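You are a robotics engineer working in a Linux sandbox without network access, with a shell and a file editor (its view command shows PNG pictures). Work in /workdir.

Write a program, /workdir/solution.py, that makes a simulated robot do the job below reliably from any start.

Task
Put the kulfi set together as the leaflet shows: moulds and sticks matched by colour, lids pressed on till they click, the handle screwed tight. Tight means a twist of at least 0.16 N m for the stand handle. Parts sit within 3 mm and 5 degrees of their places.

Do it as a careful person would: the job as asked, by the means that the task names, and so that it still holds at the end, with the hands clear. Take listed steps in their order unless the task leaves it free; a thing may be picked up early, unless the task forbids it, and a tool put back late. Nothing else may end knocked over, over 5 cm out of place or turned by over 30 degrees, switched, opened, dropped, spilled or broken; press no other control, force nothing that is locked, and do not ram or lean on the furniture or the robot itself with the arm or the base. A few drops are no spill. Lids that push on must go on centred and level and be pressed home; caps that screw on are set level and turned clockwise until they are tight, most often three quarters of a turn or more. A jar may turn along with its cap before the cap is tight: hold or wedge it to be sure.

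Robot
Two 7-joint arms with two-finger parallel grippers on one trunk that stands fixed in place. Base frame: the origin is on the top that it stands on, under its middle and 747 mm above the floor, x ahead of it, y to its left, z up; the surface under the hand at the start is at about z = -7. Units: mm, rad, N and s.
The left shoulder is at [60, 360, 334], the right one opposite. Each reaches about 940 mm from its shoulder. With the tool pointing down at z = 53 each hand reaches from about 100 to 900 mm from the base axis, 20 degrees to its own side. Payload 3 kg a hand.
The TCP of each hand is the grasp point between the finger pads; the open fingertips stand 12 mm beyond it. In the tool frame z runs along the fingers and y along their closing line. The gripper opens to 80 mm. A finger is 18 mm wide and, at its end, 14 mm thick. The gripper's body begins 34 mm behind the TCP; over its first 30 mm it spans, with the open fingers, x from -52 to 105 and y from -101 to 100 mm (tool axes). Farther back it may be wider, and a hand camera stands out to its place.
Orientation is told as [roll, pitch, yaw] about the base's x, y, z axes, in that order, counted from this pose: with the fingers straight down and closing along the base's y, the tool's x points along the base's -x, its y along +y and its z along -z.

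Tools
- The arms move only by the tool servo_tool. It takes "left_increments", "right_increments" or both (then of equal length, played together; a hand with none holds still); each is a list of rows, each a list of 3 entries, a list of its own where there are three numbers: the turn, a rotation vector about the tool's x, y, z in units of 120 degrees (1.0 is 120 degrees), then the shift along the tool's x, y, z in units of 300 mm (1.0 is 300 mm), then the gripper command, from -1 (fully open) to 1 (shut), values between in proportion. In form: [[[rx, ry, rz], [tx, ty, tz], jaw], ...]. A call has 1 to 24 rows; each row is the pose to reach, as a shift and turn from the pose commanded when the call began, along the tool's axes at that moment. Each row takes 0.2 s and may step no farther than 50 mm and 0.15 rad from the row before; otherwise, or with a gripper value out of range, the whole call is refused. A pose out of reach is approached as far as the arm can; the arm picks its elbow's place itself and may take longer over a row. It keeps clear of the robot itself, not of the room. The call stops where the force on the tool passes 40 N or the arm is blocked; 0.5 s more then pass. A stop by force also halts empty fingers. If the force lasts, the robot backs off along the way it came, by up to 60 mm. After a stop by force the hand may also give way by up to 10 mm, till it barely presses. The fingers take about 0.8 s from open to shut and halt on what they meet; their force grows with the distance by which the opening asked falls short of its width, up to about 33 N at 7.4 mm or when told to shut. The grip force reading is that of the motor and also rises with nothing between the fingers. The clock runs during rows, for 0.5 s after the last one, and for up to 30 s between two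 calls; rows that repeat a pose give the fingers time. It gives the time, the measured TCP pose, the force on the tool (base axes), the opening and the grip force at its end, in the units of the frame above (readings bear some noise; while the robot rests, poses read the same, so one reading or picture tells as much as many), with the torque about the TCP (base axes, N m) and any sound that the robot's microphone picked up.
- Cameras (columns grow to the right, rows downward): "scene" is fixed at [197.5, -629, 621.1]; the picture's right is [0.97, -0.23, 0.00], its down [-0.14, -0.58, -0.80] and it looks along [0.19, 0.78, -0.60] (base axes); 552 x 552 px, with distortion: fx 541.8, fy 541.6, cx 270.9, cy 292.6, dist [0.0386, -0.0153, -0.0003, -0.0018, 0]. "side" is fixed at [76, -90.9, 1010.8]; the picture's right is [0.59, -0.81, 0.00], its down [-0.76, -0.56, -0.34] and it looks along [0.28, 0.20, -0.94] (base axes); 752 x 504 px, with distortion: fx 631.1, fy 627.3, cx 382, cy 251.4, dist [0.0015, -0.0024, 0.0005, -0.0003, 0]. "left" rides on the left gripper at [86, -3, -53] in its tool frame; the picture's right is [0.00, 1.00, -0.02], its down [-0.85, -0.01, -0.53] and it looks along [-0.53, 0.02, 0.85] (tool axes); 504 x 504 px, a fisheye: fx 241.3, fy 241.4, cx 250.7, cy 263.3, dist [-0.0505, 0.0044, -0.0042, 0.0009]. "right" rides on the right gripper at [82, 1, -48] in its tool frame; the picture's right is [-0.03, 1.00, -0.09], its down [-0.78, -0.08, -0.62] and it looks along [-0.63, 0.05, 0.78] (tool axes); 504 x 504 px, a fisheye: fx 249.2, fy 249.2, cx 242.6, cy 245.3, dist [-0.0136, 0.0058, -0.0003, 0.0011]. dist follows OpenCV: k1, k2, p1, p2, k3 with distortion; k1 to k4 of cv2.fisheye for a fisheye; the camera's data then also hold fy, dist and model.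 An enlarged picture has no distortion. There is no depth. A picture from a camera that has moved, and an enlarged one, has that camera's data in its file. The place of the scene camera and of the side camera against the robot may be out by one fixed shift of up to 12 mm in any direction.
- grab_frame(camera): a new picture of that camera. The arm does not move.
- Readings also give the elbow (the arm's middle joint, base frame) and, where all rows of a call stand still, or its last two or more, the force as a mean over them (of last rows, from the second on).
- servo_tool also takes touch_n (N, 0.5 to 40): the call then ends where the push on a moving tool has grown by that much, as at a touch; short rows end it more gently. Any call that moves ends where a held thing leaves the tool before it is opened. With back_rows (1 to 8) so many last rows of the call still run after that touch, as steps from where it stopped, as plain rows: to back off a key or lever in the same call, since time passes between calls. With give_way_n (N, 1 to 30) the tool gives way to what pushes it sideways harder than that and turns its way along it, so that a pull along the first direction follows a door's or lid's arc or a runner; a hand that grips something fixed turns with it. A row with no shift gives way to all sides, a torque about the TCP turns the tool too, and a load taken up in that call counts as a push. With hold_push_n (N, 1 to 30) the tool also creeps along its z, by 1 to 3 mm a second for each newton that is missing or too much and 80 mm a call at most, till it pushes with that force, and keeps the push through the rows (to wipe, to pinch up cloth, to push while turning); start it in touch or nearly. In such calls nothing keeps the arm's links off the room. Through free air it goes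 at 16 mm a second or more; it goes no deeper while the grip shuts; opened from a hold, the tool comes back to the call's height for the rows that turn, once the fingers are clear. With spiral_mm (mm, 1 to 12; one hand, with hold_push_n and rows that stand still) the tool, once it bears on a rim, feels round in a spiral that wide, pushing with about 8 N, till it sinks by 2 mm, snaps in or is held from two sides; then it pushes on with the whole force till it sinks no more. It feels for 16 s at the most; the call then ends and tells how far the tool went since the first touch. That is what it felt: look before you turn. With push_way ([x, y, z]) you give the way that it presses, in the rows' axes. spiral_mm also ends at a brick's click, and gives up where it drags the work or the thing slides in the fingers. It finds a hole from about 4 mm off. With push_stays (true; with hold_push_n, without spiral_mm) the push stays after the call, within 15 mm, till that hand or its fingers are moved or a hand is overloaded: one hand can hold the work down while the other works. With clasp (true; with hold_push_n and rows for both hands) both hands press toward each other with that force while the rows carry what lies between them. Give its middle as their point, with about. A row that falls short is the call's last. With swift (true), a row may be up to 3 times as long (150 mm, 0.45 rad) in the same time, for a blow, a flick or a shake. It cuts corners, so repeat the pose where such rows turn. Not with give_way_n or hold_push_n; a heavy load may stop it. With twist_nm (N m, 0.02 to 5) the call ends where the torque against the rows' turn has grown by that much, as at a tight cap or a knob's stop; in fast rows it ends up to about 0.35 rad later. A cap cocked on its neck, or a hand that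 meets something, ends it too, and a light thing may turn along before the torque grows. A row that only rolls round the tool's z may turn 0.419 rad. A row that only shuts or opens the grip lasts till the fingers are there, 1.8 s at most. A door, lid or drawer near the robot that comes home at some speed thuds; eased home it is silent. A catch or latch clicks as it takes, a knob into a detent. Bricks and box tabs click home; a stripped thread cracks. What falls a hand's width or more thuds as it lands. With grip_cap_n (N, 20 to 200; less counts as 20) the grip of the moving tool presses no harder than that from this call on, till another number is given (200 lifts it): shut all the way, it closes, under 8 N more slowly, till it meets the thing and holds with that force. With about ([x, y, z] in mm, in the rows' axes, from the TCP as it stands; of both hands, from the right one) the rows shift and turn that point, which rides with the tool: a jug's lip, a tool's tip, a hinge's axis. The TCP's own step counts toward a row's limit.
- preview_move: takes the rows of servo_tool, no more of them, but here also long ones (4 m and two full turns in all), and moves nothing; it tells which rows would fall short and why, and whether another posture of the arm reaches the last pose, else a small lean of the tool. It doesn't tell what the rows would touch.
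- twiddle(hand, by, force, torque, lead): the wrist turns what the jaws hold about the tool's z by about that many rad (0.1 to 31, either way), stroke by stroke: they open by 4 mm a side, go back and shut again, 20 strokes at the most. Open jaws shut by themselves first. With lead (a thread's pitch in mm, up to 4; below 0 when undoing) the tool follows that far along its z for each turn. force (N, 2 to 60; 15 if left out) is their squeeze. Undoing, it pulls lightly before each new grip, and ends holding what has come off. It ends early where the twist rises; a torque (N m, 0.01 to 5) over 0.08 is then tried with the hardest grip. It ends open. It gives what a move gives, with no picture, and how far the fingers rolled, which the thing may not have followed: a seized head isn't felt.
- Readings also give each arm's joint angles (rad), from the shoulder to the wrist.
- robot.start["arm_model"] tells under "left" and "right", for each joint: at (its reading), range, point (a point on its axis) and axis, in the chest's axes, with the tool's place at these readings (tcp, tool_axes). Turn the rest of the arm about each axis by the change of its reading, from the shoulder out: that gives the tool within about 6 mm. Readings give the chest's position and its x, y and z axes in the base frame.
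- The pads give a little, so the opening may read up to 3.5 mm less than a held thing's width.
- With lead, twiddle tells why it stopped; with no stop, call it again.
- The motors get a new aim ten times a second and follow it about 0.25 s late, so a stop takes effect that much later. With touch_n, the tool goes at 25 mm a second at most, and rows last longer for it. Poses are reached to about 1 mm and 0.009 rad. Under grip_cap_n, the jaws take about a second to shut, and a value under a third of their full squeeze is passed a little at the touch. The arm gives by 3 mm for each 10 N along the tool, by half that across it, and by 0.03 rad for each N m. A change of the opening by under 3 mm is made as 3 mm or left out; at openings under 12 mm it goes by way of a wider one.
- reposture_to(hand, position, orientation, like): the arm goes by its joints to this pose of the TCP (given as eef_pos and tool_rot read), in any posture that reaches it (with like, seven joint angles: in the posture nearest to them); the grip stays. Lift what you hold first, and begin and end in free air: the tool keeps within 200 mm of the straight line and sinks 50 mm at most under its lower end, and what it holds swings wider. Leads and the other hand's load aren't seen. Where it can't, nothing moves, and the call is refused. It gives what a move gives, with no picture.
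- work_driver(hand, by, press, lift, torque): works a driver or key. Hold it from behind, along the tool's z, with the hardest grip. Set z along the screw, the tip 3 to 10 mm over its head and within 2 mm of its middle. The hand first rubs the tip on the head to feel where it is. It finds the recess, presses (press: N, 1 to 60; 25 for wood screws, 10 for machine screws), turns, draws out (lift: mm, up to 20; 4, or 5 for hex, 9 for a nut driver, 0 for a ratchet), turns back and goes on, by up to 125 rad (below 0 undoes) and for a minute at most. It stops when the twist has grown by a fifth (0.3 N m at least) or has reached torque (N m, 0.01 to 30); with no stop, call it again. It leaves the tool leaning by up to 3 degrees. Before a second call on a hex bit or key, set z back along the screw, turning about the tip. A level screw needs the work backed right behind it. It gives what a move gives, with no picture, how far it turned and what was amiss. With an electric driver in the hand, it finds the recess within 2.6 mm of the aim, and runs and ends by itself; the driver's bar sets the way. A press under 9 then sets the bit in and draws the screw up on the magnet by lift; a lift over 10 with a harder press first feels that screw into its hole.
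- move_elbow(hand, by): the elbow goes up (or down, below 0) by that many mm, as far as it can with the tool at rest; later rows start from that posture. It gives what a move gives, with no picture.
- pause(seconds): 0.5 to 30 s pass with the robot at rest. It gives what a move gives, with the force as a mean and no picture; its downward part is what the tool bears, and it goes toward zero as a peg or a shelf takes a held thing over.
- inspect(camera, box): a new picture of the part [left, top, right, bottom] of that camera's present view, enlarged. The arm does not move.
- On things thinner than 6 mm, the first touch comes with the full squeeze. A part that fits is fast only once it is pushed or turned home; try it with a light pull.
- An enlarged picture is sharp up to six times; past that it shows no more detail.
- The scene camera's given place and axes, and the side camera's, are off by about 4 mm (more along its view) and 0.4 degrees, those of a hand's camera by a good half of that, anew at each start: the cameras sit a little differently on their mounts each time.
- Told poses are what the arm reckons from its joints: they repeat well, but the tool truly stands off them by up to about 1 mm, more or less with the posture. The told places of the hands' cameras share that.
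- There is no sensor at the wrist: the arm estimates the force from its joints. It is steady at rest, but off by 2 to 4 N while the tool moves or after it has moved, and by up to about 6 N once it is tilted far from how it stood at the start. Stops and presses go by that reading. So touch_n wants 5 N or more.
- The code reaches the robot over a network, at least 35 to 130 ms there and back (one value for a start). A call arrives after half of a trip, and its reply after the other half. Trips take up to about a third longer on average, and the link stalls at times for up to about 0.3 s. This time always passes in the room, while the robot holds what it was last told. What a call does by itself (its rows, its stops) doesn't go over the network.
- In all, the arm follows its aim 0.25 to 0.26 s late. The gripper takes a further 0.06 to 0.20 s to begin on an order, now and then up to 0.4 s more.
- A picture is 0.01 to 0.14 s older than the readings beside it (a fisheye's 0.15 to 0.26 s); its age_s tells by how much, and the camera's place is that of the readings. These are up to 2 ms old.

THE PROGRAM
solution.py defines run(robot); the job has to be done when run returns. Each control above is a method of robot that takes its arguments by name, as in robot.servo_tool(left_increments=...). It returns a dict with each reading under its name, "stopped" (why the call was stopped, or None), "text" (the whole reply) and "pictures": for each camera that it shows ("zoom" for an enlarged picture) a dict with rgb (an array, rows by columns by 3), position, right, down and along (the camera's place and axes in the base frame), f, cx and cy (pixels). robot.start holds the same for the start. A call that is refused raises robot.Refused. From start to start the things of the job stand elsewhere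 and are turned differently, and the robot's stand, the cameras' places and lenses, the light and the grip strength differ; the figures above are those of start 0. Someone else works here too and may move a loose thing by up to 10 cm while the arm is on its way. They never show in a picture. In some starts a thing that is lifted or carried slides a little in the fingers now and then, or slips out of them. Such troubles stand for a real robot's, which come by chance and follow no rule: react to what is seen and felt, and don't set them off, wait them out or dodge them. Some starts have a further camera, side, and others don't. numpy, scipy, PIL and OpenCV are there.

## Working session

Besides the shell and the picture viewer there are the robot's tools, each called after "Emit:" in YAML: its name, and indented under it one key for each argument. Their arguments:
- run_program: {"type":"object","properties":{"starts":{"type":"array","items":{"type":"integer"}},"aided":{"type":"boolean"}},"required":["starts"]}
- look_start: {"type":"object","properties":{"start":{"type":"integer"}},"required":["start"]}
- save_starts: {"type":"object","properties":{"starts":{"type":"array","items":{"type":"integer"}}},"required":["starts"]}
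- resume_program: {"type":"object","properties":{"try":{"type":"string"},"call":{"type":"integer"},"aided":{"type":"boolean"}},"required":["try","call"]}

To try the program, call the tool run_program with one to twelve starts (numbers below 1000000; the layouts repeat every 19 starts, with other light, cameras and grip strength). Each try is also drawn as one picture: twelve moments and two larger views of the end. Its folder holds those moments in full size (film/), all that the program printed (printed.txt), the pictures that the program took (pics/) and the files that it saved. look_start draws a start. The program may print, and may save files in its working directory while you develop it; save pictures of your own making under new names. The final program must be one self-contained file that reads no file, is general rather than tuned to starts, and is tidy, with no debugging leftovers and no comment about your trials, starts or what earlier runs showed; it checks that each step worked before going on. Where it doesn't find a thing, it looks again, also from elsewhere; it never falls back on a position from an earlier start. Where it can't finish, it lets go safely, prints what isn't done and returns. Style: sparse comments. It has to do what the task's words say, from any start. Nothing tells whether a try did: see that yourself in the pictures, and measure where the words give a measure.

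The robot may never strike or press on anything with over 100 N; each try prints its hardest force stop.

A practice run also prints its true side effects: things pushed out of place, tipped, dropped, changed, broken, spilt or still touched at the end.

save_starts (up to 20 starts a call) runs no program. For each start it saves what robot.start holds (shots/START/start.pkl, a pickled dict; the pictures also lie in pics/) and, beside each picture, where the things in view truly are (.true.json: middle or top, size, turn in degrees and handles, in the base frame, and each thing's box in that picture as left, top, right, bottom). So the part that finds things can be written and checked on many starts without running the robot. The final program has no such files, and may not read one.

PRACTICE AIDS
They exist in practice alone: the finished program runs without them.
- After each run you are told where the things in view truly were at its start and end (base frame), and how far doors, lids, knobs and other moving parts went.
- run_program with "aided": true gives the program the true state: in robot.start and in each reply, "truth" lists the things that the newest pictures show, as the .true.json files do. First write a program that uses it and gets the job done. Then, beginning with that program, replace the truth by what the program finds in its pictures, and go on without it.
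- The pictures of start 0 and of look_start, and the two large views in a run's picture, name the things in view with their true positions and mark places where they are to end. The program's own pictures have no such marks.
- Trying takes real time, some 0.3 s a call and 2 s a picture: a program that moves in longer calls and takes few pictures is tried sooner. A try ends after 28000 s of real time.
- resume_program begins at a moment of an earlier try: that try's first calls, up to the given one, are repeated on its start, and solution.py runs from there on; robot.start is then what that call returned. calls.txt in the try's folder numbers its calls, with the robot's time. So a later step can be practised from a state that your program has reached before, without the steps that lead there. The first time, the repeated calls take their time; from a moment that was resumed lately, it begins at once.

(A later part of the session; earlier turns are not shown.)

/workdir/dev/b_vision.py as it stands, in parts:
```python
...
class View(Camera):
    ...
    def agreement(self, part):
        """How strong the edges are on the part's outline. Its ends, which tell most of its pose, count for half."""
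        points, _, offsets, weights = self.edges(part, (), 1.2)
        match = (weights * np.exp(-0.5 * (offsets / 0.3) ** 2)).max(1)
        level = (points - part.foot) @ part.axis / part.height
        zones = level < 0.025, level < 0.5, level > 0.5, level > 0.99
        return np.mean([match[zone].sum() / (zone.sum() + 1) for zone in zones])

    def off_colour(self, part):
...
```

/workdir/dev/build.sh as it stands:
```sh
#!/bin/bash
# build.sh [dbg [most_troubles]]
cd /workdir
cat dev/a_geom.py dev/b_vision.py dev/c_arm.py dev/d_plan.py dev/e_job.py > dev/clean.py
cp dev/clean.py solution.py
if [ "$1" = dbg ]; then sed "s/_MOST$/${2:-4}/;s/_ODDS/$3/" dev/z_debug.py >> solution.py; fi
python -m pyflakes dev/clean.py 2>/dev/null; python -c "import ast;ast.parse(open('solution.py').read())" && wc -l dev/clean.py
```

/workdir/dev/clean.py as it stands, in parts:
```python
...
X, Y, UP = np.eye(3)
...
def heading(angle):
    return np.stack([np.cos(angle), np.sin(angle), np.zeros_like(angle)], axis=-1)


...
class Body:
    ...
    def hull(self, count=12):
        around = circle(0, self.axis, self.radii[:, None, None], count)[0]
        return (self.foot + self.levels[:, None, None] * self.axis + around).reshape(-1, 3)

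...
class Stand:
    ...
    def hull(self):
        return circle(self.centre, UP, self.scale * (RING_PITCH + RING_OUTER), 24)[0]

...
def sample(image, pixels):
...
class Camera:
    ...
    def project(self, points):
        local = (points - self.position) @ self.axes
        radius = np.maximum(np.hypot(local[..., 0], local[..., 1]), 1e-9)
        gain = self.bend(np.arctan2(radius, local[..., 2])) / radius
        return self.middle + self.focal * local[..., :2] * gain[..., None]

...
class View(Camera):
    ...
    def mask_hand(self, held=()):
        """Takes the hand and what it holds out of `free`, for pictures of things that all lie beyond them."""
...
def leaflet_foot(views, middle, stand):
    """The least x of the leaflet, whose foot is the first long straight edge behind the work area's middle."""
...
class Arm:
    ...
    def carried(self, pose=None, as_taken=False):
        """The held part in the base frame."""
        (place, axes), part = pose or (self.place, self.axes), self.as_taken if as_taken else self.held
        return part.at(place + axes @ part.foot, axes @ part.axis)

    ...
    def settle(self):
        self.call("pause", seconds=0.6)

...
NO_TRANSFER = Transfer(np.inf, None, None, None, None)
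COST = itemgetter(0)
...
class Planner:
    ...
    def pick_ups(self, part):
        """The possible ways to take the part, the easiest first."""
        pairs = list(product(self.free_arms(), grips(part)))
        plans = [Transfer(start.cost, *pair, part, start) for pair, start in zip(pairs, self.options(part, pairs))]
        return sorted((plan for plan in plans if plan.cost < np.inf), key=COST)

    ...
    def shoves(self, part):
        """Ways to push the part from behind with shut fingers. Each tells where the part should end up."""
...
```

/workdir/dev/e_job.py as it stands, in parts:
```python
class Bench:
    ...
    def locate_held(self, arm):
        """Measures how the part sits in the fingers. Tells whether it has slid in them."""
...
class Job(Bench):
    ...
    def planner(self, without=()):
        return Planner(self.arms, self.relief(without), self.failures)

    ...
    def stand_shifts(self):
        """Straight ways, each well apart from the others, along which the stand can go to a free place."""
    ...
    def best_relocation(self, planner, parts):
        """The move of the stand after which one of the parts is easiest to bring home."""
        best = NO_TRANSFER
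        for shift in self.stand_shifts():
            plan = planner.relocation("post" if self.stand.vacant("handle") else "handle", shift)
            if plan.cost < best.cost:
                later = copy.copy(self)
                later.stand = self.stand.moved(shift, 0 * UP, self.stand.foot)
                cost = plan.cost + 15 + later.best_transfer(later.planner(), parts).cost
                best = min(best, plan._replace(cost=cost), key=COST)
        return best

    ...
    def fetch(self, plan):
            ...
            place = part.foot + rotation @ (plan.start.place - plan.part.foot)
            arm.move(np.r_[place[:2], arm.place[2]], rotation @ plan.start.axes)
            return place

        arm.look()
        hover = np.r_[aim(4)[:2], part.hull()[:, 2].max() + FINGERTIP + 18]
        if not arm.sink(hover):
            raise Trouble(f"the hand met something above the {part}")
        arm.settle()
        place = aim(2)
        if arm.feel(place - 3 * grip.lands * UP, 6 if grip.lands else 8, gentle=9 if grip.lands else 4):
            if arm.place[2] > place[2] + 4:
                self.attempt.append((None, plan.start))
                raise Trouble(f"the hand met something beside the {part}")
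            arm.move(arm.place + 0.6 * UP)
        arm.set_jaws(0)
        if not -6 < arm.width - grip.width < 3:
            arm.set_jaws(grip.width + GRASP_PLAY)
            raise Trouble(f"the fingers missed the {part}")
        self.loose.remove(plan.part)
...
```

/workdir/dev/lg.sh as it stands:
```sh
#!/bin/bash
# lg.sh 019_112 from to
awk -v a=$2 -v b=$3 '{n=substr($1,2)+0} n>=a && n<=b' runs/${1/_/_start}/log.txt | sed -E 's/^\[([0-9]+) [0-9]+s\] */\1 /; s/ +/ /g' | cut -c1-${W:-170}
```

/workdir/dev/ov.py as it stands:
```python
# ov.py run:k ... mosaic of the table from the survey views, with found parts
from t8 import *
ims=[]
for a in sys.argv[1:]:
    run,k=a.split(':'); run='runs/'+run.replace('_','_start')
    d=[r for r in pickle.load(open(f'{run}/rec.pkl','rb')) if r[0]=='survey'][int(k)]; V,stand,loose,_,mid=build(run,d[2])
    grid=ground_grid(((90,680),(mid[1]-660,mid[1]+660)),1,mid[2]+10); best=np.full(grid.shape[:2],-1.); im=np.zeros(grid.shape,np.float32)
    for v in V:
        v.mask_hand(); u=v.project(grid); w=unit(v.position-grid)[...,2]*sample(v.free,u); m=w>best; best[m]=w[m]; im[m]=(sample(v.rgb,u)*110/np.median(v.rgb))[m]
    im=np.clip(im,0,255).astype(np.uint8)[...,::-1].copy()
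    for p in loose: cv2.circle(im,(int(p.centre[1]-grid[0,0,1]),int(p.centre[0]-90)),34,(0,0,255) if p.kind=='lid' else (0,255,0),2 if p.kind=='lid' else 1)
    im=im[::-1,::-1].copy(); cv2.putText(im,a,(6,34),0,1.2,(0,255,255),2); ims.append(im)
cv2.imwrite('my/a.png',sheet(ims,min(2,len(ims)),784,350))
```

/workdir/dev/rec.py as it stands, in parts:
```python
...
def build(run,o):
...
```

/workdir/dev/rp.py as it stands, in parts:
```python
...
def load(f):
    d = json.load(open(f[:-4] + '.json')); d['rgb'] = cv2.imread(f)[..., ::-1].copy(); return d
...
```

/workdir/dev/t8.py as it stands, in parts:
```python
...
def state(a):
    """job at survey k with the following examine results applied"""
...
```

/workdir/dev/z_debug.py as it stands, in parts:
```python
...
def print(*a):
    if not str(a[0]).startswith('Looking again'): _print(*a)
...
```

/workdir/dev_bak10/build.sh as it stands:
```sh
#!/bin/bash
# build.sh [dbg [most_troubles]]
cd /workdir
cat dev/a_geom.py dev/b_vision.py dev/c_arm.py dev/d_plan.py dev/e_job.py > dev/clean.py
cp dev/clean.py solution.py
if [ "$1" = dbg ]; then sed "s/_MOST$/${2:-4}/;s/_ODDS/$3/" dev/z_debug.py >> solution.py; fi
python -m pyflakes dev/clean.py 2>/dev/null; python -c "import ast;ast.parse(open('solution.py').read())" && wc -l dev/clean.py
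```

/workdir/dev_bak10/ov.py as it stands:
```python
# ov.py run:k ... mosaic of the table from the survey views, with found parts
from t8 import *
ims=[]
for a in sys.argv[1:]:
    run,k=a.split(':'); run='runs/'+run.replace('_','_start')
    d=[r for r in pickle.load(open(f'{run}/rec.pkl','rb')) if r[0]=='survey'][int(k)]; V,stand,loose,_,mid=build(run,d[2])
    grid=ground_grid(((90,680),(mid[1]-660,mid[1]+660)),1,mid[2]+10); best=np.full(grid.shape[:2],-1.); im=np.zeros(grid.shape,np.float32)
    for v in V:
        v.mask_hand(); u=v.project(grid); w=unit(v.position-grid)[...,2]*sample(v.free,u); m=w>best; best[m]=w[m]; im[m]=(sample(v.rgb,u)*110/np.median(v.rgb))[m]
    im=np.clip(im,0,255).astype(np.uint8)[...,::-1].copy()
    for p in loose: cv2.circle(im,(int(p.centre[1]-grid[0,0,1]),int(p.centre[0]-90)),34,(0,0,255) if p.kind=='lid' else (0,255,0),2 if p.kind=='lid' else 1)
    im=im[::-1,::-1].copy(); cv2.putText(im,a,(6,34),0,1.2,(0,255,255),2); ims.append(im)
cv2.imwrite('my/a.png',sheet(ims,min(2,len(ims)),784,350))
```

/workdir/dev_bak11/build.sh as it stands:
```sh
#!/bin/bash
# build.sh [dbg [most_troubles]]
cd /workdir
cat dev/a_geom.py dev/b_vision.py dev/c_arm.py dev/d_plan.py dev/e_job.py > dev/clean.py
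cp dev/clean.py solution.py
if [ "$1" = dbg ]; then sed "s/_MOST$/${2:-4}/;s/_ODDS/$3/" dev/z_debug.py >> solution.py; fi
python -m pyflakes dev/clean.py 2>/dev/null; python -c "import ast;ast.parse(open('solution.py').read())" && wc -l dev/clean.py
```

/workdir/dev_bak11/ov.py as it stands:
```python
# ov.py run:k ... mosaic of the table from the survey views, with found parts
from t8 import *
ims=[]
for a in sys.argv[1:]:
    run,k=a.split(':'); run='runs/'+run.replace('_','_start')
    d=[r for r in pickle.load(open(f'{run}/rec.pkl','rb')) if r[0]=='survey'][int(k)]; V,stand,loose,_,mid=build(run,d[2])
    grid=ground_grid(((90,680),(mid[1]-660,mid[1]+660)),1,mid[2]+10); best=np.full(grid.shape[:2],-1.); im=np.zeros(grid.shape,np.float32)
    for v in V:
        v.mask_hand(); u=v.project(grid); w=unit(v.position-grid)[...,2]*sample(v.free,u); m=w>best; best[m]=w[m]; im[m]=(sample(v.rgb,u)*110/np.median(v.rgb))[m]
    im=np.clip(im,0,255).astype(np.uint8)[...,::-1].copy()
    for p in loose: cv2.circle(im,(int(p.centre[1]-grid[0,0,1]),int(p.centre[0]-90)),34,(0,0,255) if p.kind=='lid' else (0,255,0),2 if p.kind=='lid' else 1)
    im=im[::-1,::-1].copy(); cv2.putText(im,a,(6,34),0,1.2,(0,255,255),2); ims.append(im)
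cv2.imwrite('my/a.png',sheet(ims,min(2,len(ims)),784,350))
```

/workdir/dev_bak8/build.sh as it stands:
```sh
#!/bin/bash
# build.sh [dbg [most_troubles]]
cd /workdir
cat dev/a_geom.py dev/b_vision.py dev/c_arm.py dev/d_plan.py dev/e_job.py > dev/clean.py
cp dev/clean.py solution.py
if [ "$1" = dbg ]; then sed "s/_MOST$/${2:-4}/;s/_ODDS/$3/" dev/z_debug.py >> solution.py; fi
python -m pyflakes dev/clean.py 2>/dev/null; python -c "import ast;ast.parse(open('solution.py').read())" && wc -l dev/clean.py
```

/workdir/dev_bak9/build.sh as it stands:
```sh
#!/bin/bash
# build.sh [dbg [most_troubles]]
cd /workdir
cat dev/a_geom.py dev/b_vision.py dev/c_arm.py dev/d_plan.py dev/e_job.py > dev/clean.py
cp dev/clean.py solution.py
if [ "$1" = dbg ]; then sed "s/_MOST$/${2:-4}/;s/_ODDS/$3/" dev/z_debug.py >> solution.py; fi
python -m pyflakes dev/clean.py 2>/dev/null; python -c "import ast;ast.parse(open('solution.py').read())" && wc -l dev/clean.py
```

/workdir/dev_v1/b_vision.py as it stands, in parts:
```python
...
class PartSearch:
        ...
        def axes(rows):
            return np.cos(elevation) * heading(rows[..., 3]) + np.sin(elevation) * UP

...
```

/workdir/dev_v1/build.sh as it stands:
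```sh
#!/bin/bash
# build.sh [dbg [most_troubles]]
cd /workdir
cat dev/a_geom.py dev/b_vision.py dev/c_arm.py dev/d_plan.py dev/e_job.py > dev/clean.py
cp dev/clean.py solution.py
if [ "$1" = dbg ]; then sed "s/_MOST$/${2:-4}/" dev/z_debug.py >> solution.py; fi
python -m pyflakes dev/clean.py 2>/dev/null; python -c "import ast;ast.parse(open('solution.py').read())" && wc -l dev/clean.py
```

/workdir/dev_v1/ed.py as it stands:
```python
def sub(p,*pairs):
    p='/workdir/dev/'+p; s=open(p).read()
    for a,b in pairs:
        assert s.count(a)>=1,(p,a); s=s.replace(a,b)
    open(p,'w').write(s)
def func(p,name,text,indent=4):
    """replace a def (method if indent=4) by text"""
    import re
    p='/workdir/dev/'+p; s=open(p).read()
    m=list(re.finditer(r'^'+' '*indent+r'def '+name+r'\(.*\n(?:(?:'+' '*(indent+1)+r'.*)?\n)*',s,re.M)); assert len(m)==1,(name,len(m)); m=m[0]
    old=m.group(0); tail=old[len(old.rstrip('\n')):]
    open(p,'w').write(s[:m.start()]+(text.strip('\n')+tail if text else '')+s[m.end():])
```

```bash
cd /workdir && python - <<'E'
import sys; sys.path.insert(0,'dev')
from ed import *
sub('b_vision.py',("""        zones = level < 0.025, level < 0.5, level > 0.5, level > 0.99
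        return np.mean([match[zone].sum() / (zone.sum() + 1) for zone in zones])
""","""        zones = [zone for zone in (level < 0.025, level < 0.5, level > 0.5, level > 0.99) if zone.sum() > 5]
        return sum(match[zone].sum() / (zone.sum() + 1) for zone in zones) / max(len(zones), 3)
"""))
sub('e_job.py',("""        arm.settle()
        self.locate_held(arm)
        touched =""","""        arm.settle()
        if self.locate_held(arm) and arm.carried().axis @ spot.axis < np.cos(0.2):
            return
        touched ="""))
E
dev/lg.sh 048_201 740 1070 | grep -v "refined\|reposture\|d\[ *-\?0\. \+-\?0\. \+-\?0\. *\]" | cut -c1-150 | awk 'NR>1' | head -90
```

```text
741 !! servo_tool ['heard: snap']
741 feel 24 touch left over [ 0.5 -0.5 17.1] F [ 0.8 -0.4 2.4]
745 fit locate_stand stand q0.82 d[0.4 0. 0. ] yaw0.0 err[ 0. -0.4] tt0
746 fit locate white lid q0.94 d[0.7 0.6 0. ] tilt0.2/0.2
746 BOOK white lid home [0.6 0.6 0. ] tilt0.2 
746 PLAN white lid [ 335.2 -267.5 1. ] az1.00 right lean12 w52.0 cost5.2/0.5 cpu4
757 fit locate white lid q0.97 d[0.9 3.4 0. ] tilt0.0/0.0
761 fit locate white lid q0.97 d[-0.1 0.4 -0.7] tilt0.0/0.1
763 feel 6 touch left over [ 0.8 -0.4 2.6] F [0. 0.8 0.3]
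765 width 51.2 q [0.17, 0.26, 0.12, 2.87, -0.13, 0.22, 0.15]
772 fit locate_held white lid q0.78 d[-0.2 -0.1 -0.2] tilt0.2/0.3
772 STAGE white lid [ 270. -124.5 -1. ] q [0.43, -0.14, 0.44, 2.86, 0.12, 0.63, -0.04]
776 fit locate_held white lid q0.83 d[ 0. 0. -0.1] tilt0.1/0.5
778 feel 6 touch left over [0.4 0.4 9.7] F [-0.1 0.1 -1.7]
781 PLAN white lid [ 270.4 -124.1 0.6] az1.00 left lean0 w15.6 cost0.5/0.0 cpu1
793 fit locate white lid q0.94 d[-0.4 -0.4 -0. ] tilt0.0/0.0
797 fit locate white lid q0.91 d[0.2 0.1 0.4] tilt0.0/0.1
799 feel 6 free left over [-0.3 -0.2 1.6] F [1.3 0.4 4.3]
800 width 14.1 q [0.63, 0.61, 0.46, 2.22, -0.64, 0.44, 0.43]
803 !! servo_tool stopped in row 16 (left hand): the held thing left the tool ['heard: thud']
803 TROUBLE the white lid slipped out of the fingers
838 SURVEY 6 views 8 of 8 cpu27 stand [353. 91.3 -3. ] | wl239,-261 ps437,-79 ps432,-171 ys429,-261 ys434,-125 gs431,-217 gs428,-309 wl~400,113
858 BOOK white lid loose [-13.3 21.3 32. ] tilt90.8 
858 PLAN white lid [ 239.1 -261. 1. ] az1.00 right lean36 w52.0 cost6.1/0.7 cpu2
865 fit locate white lid q0.95 d[ 2.2 3.3 -0.6] tilt0.0/0.0
869 fit locate white lid q0.97 d[0.2 0.1 0.2] tilt0.0/0.0
871 feel 6 touch left over [0.1 0.2 1.7] F [0.8 1.4 0.1]
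873 width 51.0 q [0.38, 0.27, 0.11, 2.84, -0.07, 0.66, 0.05]
880 fit locate_held white lid q0.82 d[-0.1 -0.2 -0.3] tilt0.1/0.3
880 STAGE white lid [ 284. -114.5 -1. ] q [0.56, 0.05, 0.35, 2.51, -0.18, 1.21, -0.15]
886 feel 6 touch left over [ 0.3 -0.1 9.3] F [ 1.6 1.4 -0.8]
889 PLAN white lid [ 284.3 -114.7 0.2] az1.00 left lean0 w15.6 cost0.8/0.0 cpu1
901 fit locate white lid q0.94 d[-0.6 -0.3 0.5] tilt0.0/0.0
905 fit locate white lid q0.95 d[-0. -0. -0.1] tilt0.0/0.1
907 feel 6 touch left over [-0.3 -1.1 1.8] F [0.2 0. 1.5]
909 width 14.3 q [0.7, 0.57, 0.37, 2.25, -0.51, 0.39, 0.32]
916 fit locate_held white lid q0.76 d[-1. -0.5 -0.3] tilt0.1/0.4
916 fit locate_stand stand q0.81 d[0.3 1.6 0. ] yaw0.2 err[ 0.3 -0.1] tt0
916 SEAT white lid 2 q [0.64, -0.48, 0.22, 2.85, 0.14, 0.76, -2.01]
921 fit locate green mould q0.95 d[-0.6 -0.7 -0.3] tilt0.0/0.0 err[-0.6 -0.5 0.1] tt0
923 feel 6 touch left over [ 0.1 -0.4 7.8] F [-0.3 0.8 3. ]
924 !! servo_tool ['heard: snap']
924 feel 24 touch left over [ 0.8 -0.1 17.6] F [0.3 0.1 2.7]
928 fit locate_stand stand q0.85 d[ 0.3 -0.2 0. ] yaw0.2 err[ 0.5 -0.4] tt0
929 fit locate white lid q0.97 d[-0.1 -0.1 0. ] tilt0.1/0.1
929 BOOK white lid home [-0.1 -0.1 0. ] tilt0.1 
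929 PLAN white lid [376.4 119.7 108.7] az-1.00 left SHOVE[-42.3 15.4 0. ] cost12.7/0.9 cpu22
934 width 0.0 q [0.28, 0.03, 0.32, 2.42, -0.01, 0.7, 0.08]
935 feel 6 free left over [ 0. -0.3 0.4] F [ 0.7 -1.1 3.4]
973 SURVEY 6 views 7 of 7 cpu28 stand [353. 91.3 -3. ] | ps433,-171 ps437,-79 ys430,-261 ys434,-126 gs432,-217 gs428,-308 wl~401,114
993 BOOK white lid loose [ 4.8 -27.3 10.8] tilt4.2 
993 PLAN RELOCATE blue handle [353. 91.3 74.2] az1.00 right SHOVE[-100 5 0] cost15.7/0.0 cpu14
999 fit locate_stand stand q0.80 d[0.6 0.7 0. ] yaw0.3 err[ 0.6 -1. ] tt0
1001 feel 8 free left over [-0.1 -0. -0.3] F [0.7 1.3 0.8]
1002 width 35.2 q [0.52, 0.26, 0.48, 2.26, -0.18, 0.66, 0.08]
1005 feel 12 free left over [0.5 0.9 3.1] F [-0.7 -3.9 -0.2]
1041 SURVEY 6 views 7 of 7 cpu28 stand [254.1 96.1 -3. ] | ps432,-171 ps437,-79 ys434,-125 ys429,-261 gs431,-217 gs428,-308 wl~301,119
1064 BOOK white lid loose [ 4.5 -26.8 10.8] tilt4.1 
1064 PLAN DRAG white lid [307.6 149.7 92.9] az1.00 right SHOVE[ 8.1 39.2 0. ] cost14.3/0.4 cpu14
1068 width 0.0 q [0.44, 0.26, 0.68, 2.17, -0.24, 0.78, -0.03]
1070 feel 6 touch left over [ 0.2 0.2 10.8] F [1.3 0.1 0. ]
```

```bash
cd /workdir && python - <<'E'
import sys; sys.path.insert(0,'dev')
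from ed import *
sub('e_job.py',("""        best = NO_TRANSFER
        for shift in self.stand_shifts():""","""        best, parts = NO_TRANSFER, [part for part in parts if part.hull()[:, 2].min() < self.middle[2] + 30]
        for shift in self.stand_shifts():"""),
('"""The move of the stand after which one of the parts is easiest to bring home."""','"""The move of the stand after which one of the parts beside it is easiest to bring home."""'))
E
dev/build.sh; cat dev/ex.py; dev/lg.sh 048_203 815 1180 | grep "stick\|SURVEY\|feel\|!!" | grep -v "fit loc\|green\|pink\|feel 14\|feel 8" | cut -c1-190
```

```text
2067 dev/clean.py
# ex.py run:k ... the k-th examine (3 zooms) with the best fit drawn
from rec import *
ims=[]
for a in sys.argv[1:]:
    r,k=a.split(':'); run='runs/'+r.replace('_','_start')
    d=[x for x in pickle.load(open(f'{run}/rec.pkl','rb')) if x[0]=='refined' and len(x[2][0])<=3][int(k)]
    V,model,bl,o,res=build(run,d[2]); best=max(res,key=lambda x:x[0])[1]
    ims+=[overlay(v,[best],bl,a,r=1) for v in V]
cv2.imwrite('my/a.png',sheet(ims,3,400,400))
821 DROP yellow stick [ 470.9 -145.4 298.8]
822 !! servo_tool ['heard: thud, thud']
823 TROUBLE the yellow stick slipped out of the fingers
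858 refined yellow stick 6
858 refined yellow stick 6 0.66(0.61)[308. 153. 32.]t63 0.56(0.57)[353. 199. 41.]t44 0.47(0.49)[307. 147. 66.]t102
901 refined yellow stick 14
901 refined yellow stick 14 0.72(0.65)[305. 147. 59.]t92 0.54(0.59)[306. 147. 46.]t77 0.48(0.67)[318. 150. 91.]t127
901 SURVEY 14 views 6 of 6 cpu60 stand [312.1 196.4 -6.4] | ps452,40 ps461,-54 ys456,-7 gs466,-100 gs475,-193 ys~305,147
925 refined yellow stick 3 0.82(0.70)[305. 148. 59.]t92 0.66(0.85)[311. 143. 66.]t99 0.65(0.64)[364. 204. 48.]t78
925 BOOK yellow stick loose [ 0.3 -48.9 42.4] tilt92.4 err[-0.5 -0.3 -0.2] tt92
952 feel 6 touch left over [0.3 0.7 5.8] F [0.1 3.6 3. ]
985 feel 6 touch left over [-0.1 -0. 5.9] F [0.8 2.1 2.3]
991 PLAN yellow stick [456.1 -6.6 -2.4] az1.00 right lean-12 w14.4 cost0.9/0.7 cpu2
1011 SEAT yellow stick 4 q [0.35, -0.04, 0.72, 2.26, -0.02, 0.7, 0.18]
1018 feel 6 touch left over [0.9 0.4 6. ] F [0.8 2.8 3.3]
1024 BOOK yellow stick home [ 0.8 1.6 -1. ] tilt0.1 err[-0. 0.1 -1. ] tt0
1052 feel 6 touch left over [0.3 0.1 5.8] F [0. 3.6 1.4]
1085 feel 6 touch left over [-0.6 0.3 5.8] F [1.7 2.6 1.6]
1091 PLAN yellow stick [282.3 124.3 61.4] az-0.04 right SHOVE[31.7 32. 0. ] cost76.9/4.5 cpu30
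1096 feel 6 free left over [-0.5 0.3 -0.4] F [-1.5 2.4 0.9]
1134 refined yellow stick 6
1134 refined yellow stick 6 0.62(0.57)[317. 157. 33.]t62 0.48(0.49)[357. 205. 38.]t40 0.47(0.50)[329. 162. 38.]t47
1177 refined yellow stick 14
1177 refined yellow stick 14 0.59(0.58)[318. 154. 37.]t66 0.46(0.61)[342. 175. 89.]t168 0.44(0.55)[269. 141. 47.]t29
1177 SURVEY 14 views 0 of 1 cpu40 stand [312.3 196.5 -6.4] | 
1177 TROUBLE no further stick is to be seen
```

```bash
cd /workdir && python dev/ex.py 048_203:1
```

```text
(no output)
```

View /workdir/my/a.png

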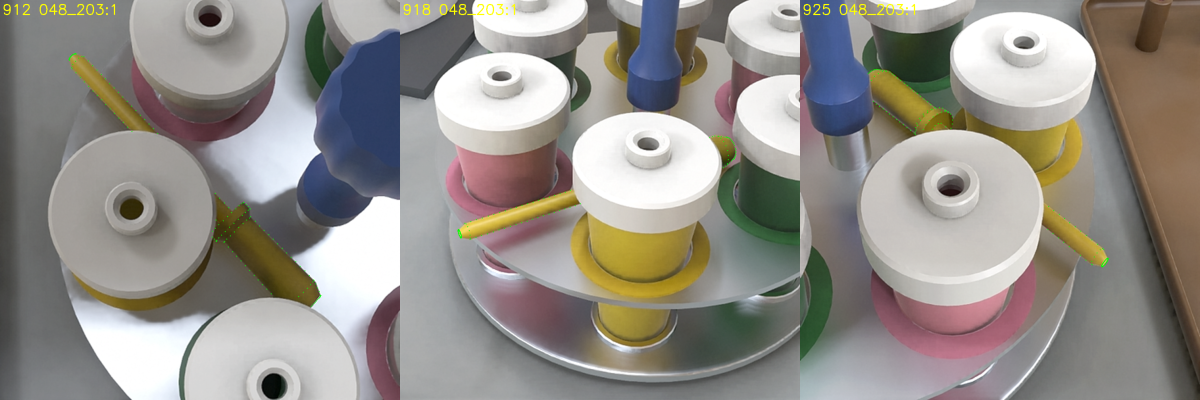

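```bash
cd /workdir && cat dev/why.py; cat dev/t8.py | head -50; sed -n 1081,1159p dev/clean.py; sed -n 754,786p dev/clean.py
```

```text
from t8 import *
def why(J,part,arm,grip,P=None):
    P=P or J.planner(); relief=P.relief_round(part)
    spins=np.radians(np.arange(0,360,7.5))+np.arctan2(part.axis[1],part.axis[0])
    axes=turn(swing(UP,part.axis))@turn(np.outer(spins,UP))@tool_axes(0,grip.lean); places=part.foot-axes@grip.foot
    play=GRASP_PLAY if part in P.bodies else RELEASE_PLAY
    F,R=(places[:,None]+pts@axes.swapaxes(1,2) for pts in arm.surface(grip.width+play))
    pen=relief.penalty(F,R); out=np.array(['.']*len(spins))
    out[np.isfinite(pen)]=[str(min(int(p),9)) for p in pen[np.isfinite(pen)]]
    for lift,c in ((170,'H'),(70,'h'),(0,'r')):
        j,e=arm.reach(places+lift*UP,axes); out[e<=0]='o'
    for lift,c in ((170,'H'),(70,'h'),(0,'r')):
        j,e=arm.chain.inverse(places+lift*UP,axes); out[e<=0]=c
        sp=np.minimum(j-arm.chain.low,arm.chain.high-j); out[sp[:,6]<.3]='7'
    balls=arm.chain.wrist_points(j); ok=np.char.isdigit(out)
    out[ok&(relief.wrist_room(balls)<=0)]='w'
    out[ok&(relief.HALF_WIDTH-50-np.abs(balls[...,1]-J.middle[1]).max(1)<=0)]='a'
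    out[~np.isfinite(pen)]='.'; out[~relief.admits(R)]=','
    return ''.join(out)
def table(J,part,arms=None):
    print(part,part.foot)
    for arm in arms or J.arms:
        for g in grips(part): print(' ',arm.side[0],'%4.0f'%np.degrees(g.lean),int(g.final),why(J,part,arm,g))
if __name__=='__main__':
    J=job(sys.argv[1]); print(J.middle,J.stand.colours,J.stand.yaw); print(play(J))
    kind=[k for k in ORDER if J.stand.vacant(k)][0]
    for p in J.loose:
        if p.kind==kind: table(J,p); break
    for r in J.stand.ready(kind)[:int(sys.argv[2])]: table(J,J.stand.seat(kind,r))
# offline planner test on the first survey of runs:  t8.py runs...
from rec import *
import time,types
np.set_printoptions(suppress=True,precision=0,linewidth=200)
def job(run,k=0):
    s=int(run.split('start')[1]); st=pickle.load(open(f'shots/{s%19}/start.pkl','rb'))
    J=Job(types.SimpleNamespace(start=st))
    d=[r for r in pickle.load(open(f'{run}/rec.pkl','rb')) if r[0]=='survey'][k]; (V,stand,loose,wanted,mid),truth=build(run,d[2]),d[3]
    for v in V: v.mask_hand()
    J.stand,J.loose,J.views,J.middle=stand,loose,V,mid; J.truth=truth; J.want=wanted
    for p in loose: J.note_socket(p)
    sp=J.spot_stand; J.travel=lambda *a:None; J.overview=lambda a:None
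    def fake(v): J.stand=stand; return True
    J.mark_out(); J.middle=mid; J.far=max(J.far,leaflet_foot(V,mid,stand)-5)
    J.ledges=find_ledges(V,J.bodies(),zip(Relief.CORNER,Relief.CORNER+Relief.SHAPE),mid[2])
    return J
def play(J,kinds=ORDER,once=False):
    o=[]; J.bring=lambda *a:None; J.locate_held=lambda a:False; J.locate_stand=lambda *a:None
    def fi(arm,ring): J.stand.fitted.add((arm.held.kind,ring)); o.append(f'>{ring}')
    def sd(arm,spot): J.loose.append(spot); o.append(f'>{"" if spot.upright else "~"}{spot.foot[:2]}')
    J.fit_in,J.set_down=fi,sd
    try:
      for kind in kinds:
        while J.stand.vacant(kind) and len(o)<70:
            n=len(J.stand.fitted)
            p=J.choose(kind); J.loose.remove(p.part); a=p.arm; a.grip=p.grip; a.held=p.part; a.look=lambda:None
            o.append(f" {kind[0]}:{a.side[0]}{np.degrees(p.grip.lean):.0f}({p.cost:.1f})")
            try: J.deliver(a)
            finally: a.held=None
            if once and len(J.stand.fitted)>n: return ''.join(o)
    except Trouble as e: o.append(' TROUBLE '+str(e))
    return ''.join(o)
def state(a):
    """job at survey k with the following examine results applied"""
    r,k=a.split(':'); run='runs/'+r.replace('_','_start'); J0=job(run,0); J=job(run,int(k)); J.far=J0.far; J.sockets=J0.sockets
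    R=pickle.load(open(f'{run}/rec.pkl','rb')); i=[j for j,r in enumerate(R) if r[0]=='survey'][int(k)]
    for r in R[i+1:]:
        if r[0]=='survey' or (r[0]=='fit' and r[1]=='locate'): break
        if r[0]=='refined' and len(r[2][0])<=3:
            o,res=build(run,r[2][3:]); best=max(res,key=lambda x:x[0]+.05*x[1].upright)[1]
            J.loose.remove(min(J.loose,key=lambda b:np.linalg.norm(b.centre-o[0][1].centre))); J.loose.append(best)
    return J
if __name__=='__main__':
  for run in sys.argv[1:]:
    J=job(run); t0=time.time()
    st,fa=find_parts(J.views,J.want,J.stand,J.bounds(),[],None); print(run,J.middle,len(st),len(fa),'%.1fs'%(time.time()-t0)); J.loose=st+fa
    t0=time.time(); print('  ',play(J),'%.1fs'%(time.time()-t0))
class Relief:
    """Height maps, in 1 mm cells, of the things on the table.

    The work area lies round `middle`. The leaflet begins at x = `far`, or behind `free_to` if that is farther.
    `ledges` marks the cells in which an edge shows on the table, such as a tray's rim.
    """

    CORNER, SHAPE = np.array([0, -1000]), (800, 2000)
    MARGINS = (0.5, 1.8, 3, 5, 8, 13)
    PENALTIES = np.array([np.inf, 8, 4.5, 2.5, 1.2, 0.4, 0])
    HALF_WIDTH, DEPTH, CEILING, WRIST = 590, 660, 345, 78
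    ROBOT = np.array([(60, 360, 115), (60, -360, 115), (0, 0, 85), (-1000, 0, 980)])

    def __init__(self, middle, far, ledges, bodies, free_to=0.0):
        self.middle, self.far, self.ledges, self.bodies, self.free_to = middle, far, ledges, bodies, free_to
        self.layers = {}

    def layer(self, beside, above):
        """The heights with a margin beside and above all things, which are drawn slice by slice."""
        if (beside, above) not in self.layers:
            slices = []
            for body in self.bodies:
                levels = np.union1d(body.levels, np.arange(0, body.height, 4))
                sine, bearing = np.hypot(*body.axis[:2]), np.degrees(np.arctan2(*body.axis[:2]))
                for level, radius in zip(levels, np.interp(levels, body.levels, body.radii)):
                    x, y, z = body.foot + level * body.axis - np.r_[self.CORNER, 0]
                    size = round(radius * abs(body.axis[2]) + 2 * sine + beside), round(radius + beside)
                    slices.append((z + radius * sine + above, (round(y), round(x)), size, bearing))
            heights = np.full(self.SHAPE, self.middle[2] - 3, np.float32)
            for top, centre, size, bearing in sorted(slices):
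                cv2.ellipse(heights, centre, size, bearing, 0, 360, float(top), -1)
            self.layers[beside, above] = heights.ravel().astype(np.float16)
        return self.layers[beside, above]

    def cells(self, points):
        x, y = np.moveaxis(np.rint(points[..., :2] - self.CORNER).astype(int), -1, 0)
        return np.ravel_multi_index((x, y), self.SHAPE, mode="clip")

    def overreach(self, points):
        """How far the points lie beyond the work area, which is deeper on either side of the leaflet."""
        deeper = np.interp(np.abs(points[..., 1] - self.middle[1]), [260, 310], [0, 100])
        return points[..., 0] - np.maximum(self.far + deeper, self.free_to)

    def backdrop(self, points):
        """A slope that lies over the leaflet, which leans back behind the stand."""
        return self.middle[2] + np.clip(self.overreach(points) / 0.4, 0, 260)

    def admits(self, points):
        """Whether each set of points keeps off the robot's columns and the walls."""
        clear = [(np.hypot(points[..., 0] - x, points[..., 1] - y) > radius).all(-1) for x, y, radius in self.ROBOT]
        return np.all(clear, axis=0) & (self.leeway(points) > 0)

    def leeway(self, points):
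        """How far each set of points keeps within the sides and the back of the room that the arms may use."""
        aside = np.abs(points[..., 1] - self.middle[1]).max(-1)
        return np.minimum(self.HALF_WIDTH - aside, self.DEPTH - points[..., 0].max(-1))

    def headroom(self, points):
        """How far each set of points has to rise to pass well over everything near it."""
        needed = np.maximum(self.layer(100, 15)[self.cells(points)], self.backdrop(points) + 15)
        return (needed - points[..., 2]).max(-1)

    def wrist_room(self, balls):
        """The height by which each set of the wrist's balls is clear."""
        below = np.maximum(self.layer(self.WRIST - 10, 0)[self.cells(balls)], self.backdrop(balls + 40 * X) + 10)
        return (balls[..., 2] - self.WRIST - below).min(-1)

    def penalty(self, fingers, rest):
        """The cost of the hand's nearness to things, for each of several poses."""
        points = np.concatenate([fingers, rest], axis=1)
        cells, heights = self.cells(points), points[..., 2]
        kept = sum((self.layer(margin, margin)[cells] < heights).all(1) for margin in self.MARGINS)
        over_slope = np.where(self.overreach(points) > -20, heights - self.backdrop(points), np.inf).min(1)
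        inside = (over_slope > -3) & (rest[..., 2].min(1) > self.middle[2] + 18) & self.admits(rest)
        on_ledge = (self.ledges.ravel()[cells] & (heights < self.middle[2] + TRAY_RIM)).sum(1)
        cost = self.PENALTIES[kept] + np.clip(1 - over_slope / 80, 0, 1) + np.minimum(on_ledge, 6)
        return np.where(inside, cost, np.inf)


def roughness(views, grid, radius):
    """For each point of a 2 mm grid on the table, the strongest edge near it in the view that shows the fewest."""
    disc = cv2.getStructuringElement(cv2.MORPH_ELLIPSE, (int(radius) | 1,) * 2)
    least = np.full(grid.shape[:2], np.inf)
    for view in views:
        pixels = view.project(grid)
        ground = cv2.GaussianBlur(np.log(sample(view.rgb, pixels) + 25), (0, 0), 1)
        edge = np.hypot(*np.gradient(ground, axis=(0, 1))).max(2)
        edge[(sample(view.free, pixels) < 1) | (unit(view.position - grid)[..., 2] < 0.7)] = 1
        least = np.minimum(least, cv2.dilate(edge, disc))
    return least


def find_ledges(views, bodies, bounds, table):
    """A map, in 1 mm cells, of the edges that show on the table between the bodies."""
    rough = roughness([view.without(bodies, 7) for view in views], ground_grid(bounds, 2, table + 9), 3)
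    return ((rough > 0.06) & (rough < 1)).repeat(2, axis=0).repeat(2, axis=1)


def leaflet_foot(views, middle, stand):
    """The least x of the leaflet, whose foot is the first long straight edge behind the work area's middle."""
    x, y, z = middle
    grid = ground_grid(((x + 90, x + 300), (y - 90, y + 90)), 2, z)
    edges = roughness(views, grid, 3)
    rough = ((edges > 0.04) & (edges < 1)) | (np.linalg.norm(grid - stand.foot, axis=2) < stand.radius + 25)
    columns = np.arange(rough.shape[1])
    for row in range(10, len(rough) - 10):
        for slope in np.arange(-0.2, 0.21, 0.02):
            if rough[row + np.rint(slope * (columns - columns.mean())).astype(int), columns].mean() > 0.9:
                return grid[row, 0, 0] - 150 * abs(slope)
    return 0.0
```

```bash
cd /workdir && cat > dev/t16.py <<'E'
from why import *
J=state('048_196:1'); print('far',J.far,J.middle)
p=[b for b in J.loose if not b.upright][0]; print(p,p.foot,p.top,p.hull()[:,0].max())
P=J.planner(); print([round(x.cost,1) for x in P.pick_ups(p)][:5])
for s in sorted(P.shoves(p),key=COST)[:40]:
    if s.cost<np.inf: print(s.arm.side,s.stroke,round(s.cost,1),s.start.place,np.round(100*s.start.axes[:,0]),np.round(100*s.start.axes[:,2]))
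print(J.stand_shifts())
t=time.time(); r=J.best_relocation(P,[p]); print(r.cost,time.time()-t)
E
python dev/t16.py; python dev/ov.py 048_196:1
```

```text
far 536.6146156477188 [357. -19.  -9.]
green mould [ 506. -103.    4.] [517. -13.  14.] 540.0806823857699
[]
left [20. 35.  0.] 8.7 [ 477. -123.   17.] [-95.  25.  20.] [-19.   5. -98.]
[array([-40,  10,   0]), array([30, 30,  0]), array([-90,  15,   0]), array([-130,   15,    0])]
inf 2.1446621417999268
```

View /workdir/my/a.png

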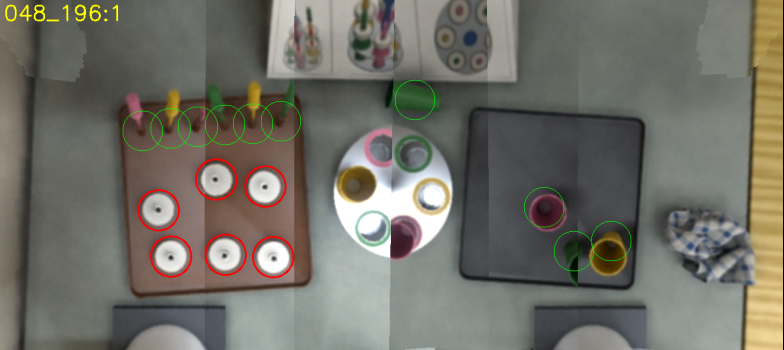

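```bash
cd /workdir; cat dev/lf.py; python - <<'E'
import json
for s in (0,6,9):
    import glob
    f=glob.glob(f'/workdir/shots/{s}/pics/*scene*.true.json')[0]
    d=json.load(open(f)); d=d if isinstance(d,list) else d.get('things',d)
    print(s,sorted({t['name'] for t in d}))
E
```

```text
from t8 import *
sys.path.insert(0,'my'); import old_clean
o=[]
for run in sorted(glob.glob('runs/02[67]_*')+glob.glob('runs/03[25]_*')+['runs/021_start124']):
    try: d=[r for r in pickle.load(open(f'{run}/rec.pkl','rb')) if r[0]=='survey'][0]
    except Exception: continue
    V,stand,loose,wanted,mid=build(run,d[2])
    for v in V: v.mask_hand()
    a,b=old_clean.leaflet_foot(V,stand),leaflet_foot(V,mid,stand)
    o.append(f'{run[14:]}:{b-mid[0]:.0f}'+(f'(old {a-mid[0]:.0f})' if abs(a-b)>6 else ''))
print(*o)
0 ['green kulfi mould', 'green kulfi stick', 'kulfi stand', 'mould lid', 'pink kulfi mould', 'pink kulfi stick', 'stand handle', 'yellow kulfi mould', 'yellow kulfi stick']
6 ['green kulfi mould', 'green kulfi stick', 'kulfi stand', 'mould lid', 'pink kulfi mould', 'pink kulfi stick', 'stand handle', 'yellow kulfi mould', 'yellow kulfi stick']
9 ['green kulfi mould', 'green kulfi stick', 'kulfi stand', 'mould lid', 'pink kulfi mould', 'pink kulfi stick', 'stand handle', 'yellow kulfi mould', 'yellow kulfi stick']
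```

```bash
cd /workdir && cat > dev/lf2.py <<'E'
from t8 import *
from scipy.optimize import minimize
for run in sorted(glob.glob('runs/04[58]_*')):
    d=[r for r in pickle.load(open(f'{run}/rec.pkl','rb')) if r[0]=='survey'][0]
    V,stand,loose,wanted,mid=build(run,d[2])
    for v in V: v.mask_hand(); v.g=cv2.GaussianBlur(np.log(v.rgb.mean(2)+20),(0,0),1.5)
    f=leaflet_foot(V,mid,stand)
    u,w=np.meshgrid(np.arange(5,220,3.),np.arange(-150,150,3.))
    def cost(p):
        x0,yaw,sl=p[0],np.radians(p[1]),np.radians(p[2])
        P=np.array([x0,mid[1],mid[2]])+w[...,None]*heading(yaw+np.pi/2)+u[...,None]*(np.cos(sl)*heading(yaw)+np.sin(sl)*UP)
        S=[]
        for v in V:
            px=v.project(P); S.append((sample(v.g,px),sample(v.free,px)>.99))
        t=n=0
        for i in range(6):
            for j in range(i):
                m=S[i][1]&S[j][1]
                if m.sum()>500: t+=np.corrcoef(S[i][0][m],S[j][0][m])[0,1]*m.sum(); n+=m.sum()
        return -t/max(n,1)
    b=min(((f+dx,0,sl) for dx in (0,10,20) for sl in range(30,76,5)),key=cost)
    r=minimize(cost,b,method='Nelder-Mead',options=dict(initial_simplex=[b,np.add(b,[6,0,0]),np.add(b,[0,3,0]),np.add(b,[0,0,3])],xatol=.3,fatol=1e-3))
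    print(run[5:],'mid',mid,'foot %.0f'%f,'fit',r.x,'ncc %.2f'%-r.fun)
E
timeout 550 python dev/lf2.py
```

```text
045_start184 mid [313. 200.  -7.] foot 494 fit [512.   6.  61.] ncc 0.95
045_start185 mid [308. 157.  -2.] foot 515 fit [528.   2.  59.] ncc 0.93
045_start186 mid [353. 187.  -0.] foot 502 fit [517.   6.  60.] ncc 0.90
045_start188 mid [ 306. -119.   -7.] foot 528 fit [530.  -1.  61.] ncc 0.95
045_start189 mid [339. 129.  -1.] foot 533 fit [538.   1.  60.] ncc 0.95
045_start190 mid [300. 170.  -8.] foot 527 fit [537.  -4.  60.] ncc 0.97
045_start191 mid [281. 197.  -3.] foot 528 fit [532.   1.  60.] ncc 0.95
045_start192 mid [394. 213.  -1.] foot 544 fit [543.  -1.  60.] ncc 0.84
045_start193 mid [322. 140.  -8.] foot 529 fit [542.  -5.  60.] ncc 0.96
045_start194 mid [345. 175.  -8.] foot 529 fit [528.  -2.  61.] ncc 0.92
048_start195 mid [346. 120.  -0.] foot 509 fit [522.   4.  60.] ncc 0.91
048_start196 mid [357. -19.  -9.] foot 542 fit [548.  -1.  60.] ncc 0.95
048_start197 mid [391. 187.  -2.] foot 532 fit [533.  -3.  60.] ncc 0.89
048_start198 mid [339. 159.  -1.] foot 531 fit [537.   1.  61.] ncc 0.95
048_start199 mid [365. 179.  -1.] foot 532 fit [536.  -3.  61.] ncc 0.88
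048_start200 mid [319. 203.  -4.] foot 509 fit [512.   1.  60.] ncc 0.91
048_start201 mid [353.  83.  -3.] foot 516 fit [518.  -2.  60.] ncc 0.93
048_start202 mid [387. 130.  -6.] foot 543 fit [562.  -8.  60.] ncc 0.93
048_start203 mid [309. 196.  -6.] foot 491 fit [511.   6.  61.] ncc 0.94
048_start204 mid [302. 163.  -2.] foot 517 fit [526.   3.  59.] ncc 0.96
```

```bash
cd /workdir
dev/build.sh dbg 30 "handle=.4,mould=.2,lid=.2,stick=.2,most=1,rows=(2,32)"
```

```text
2067 dev/clean.py
```

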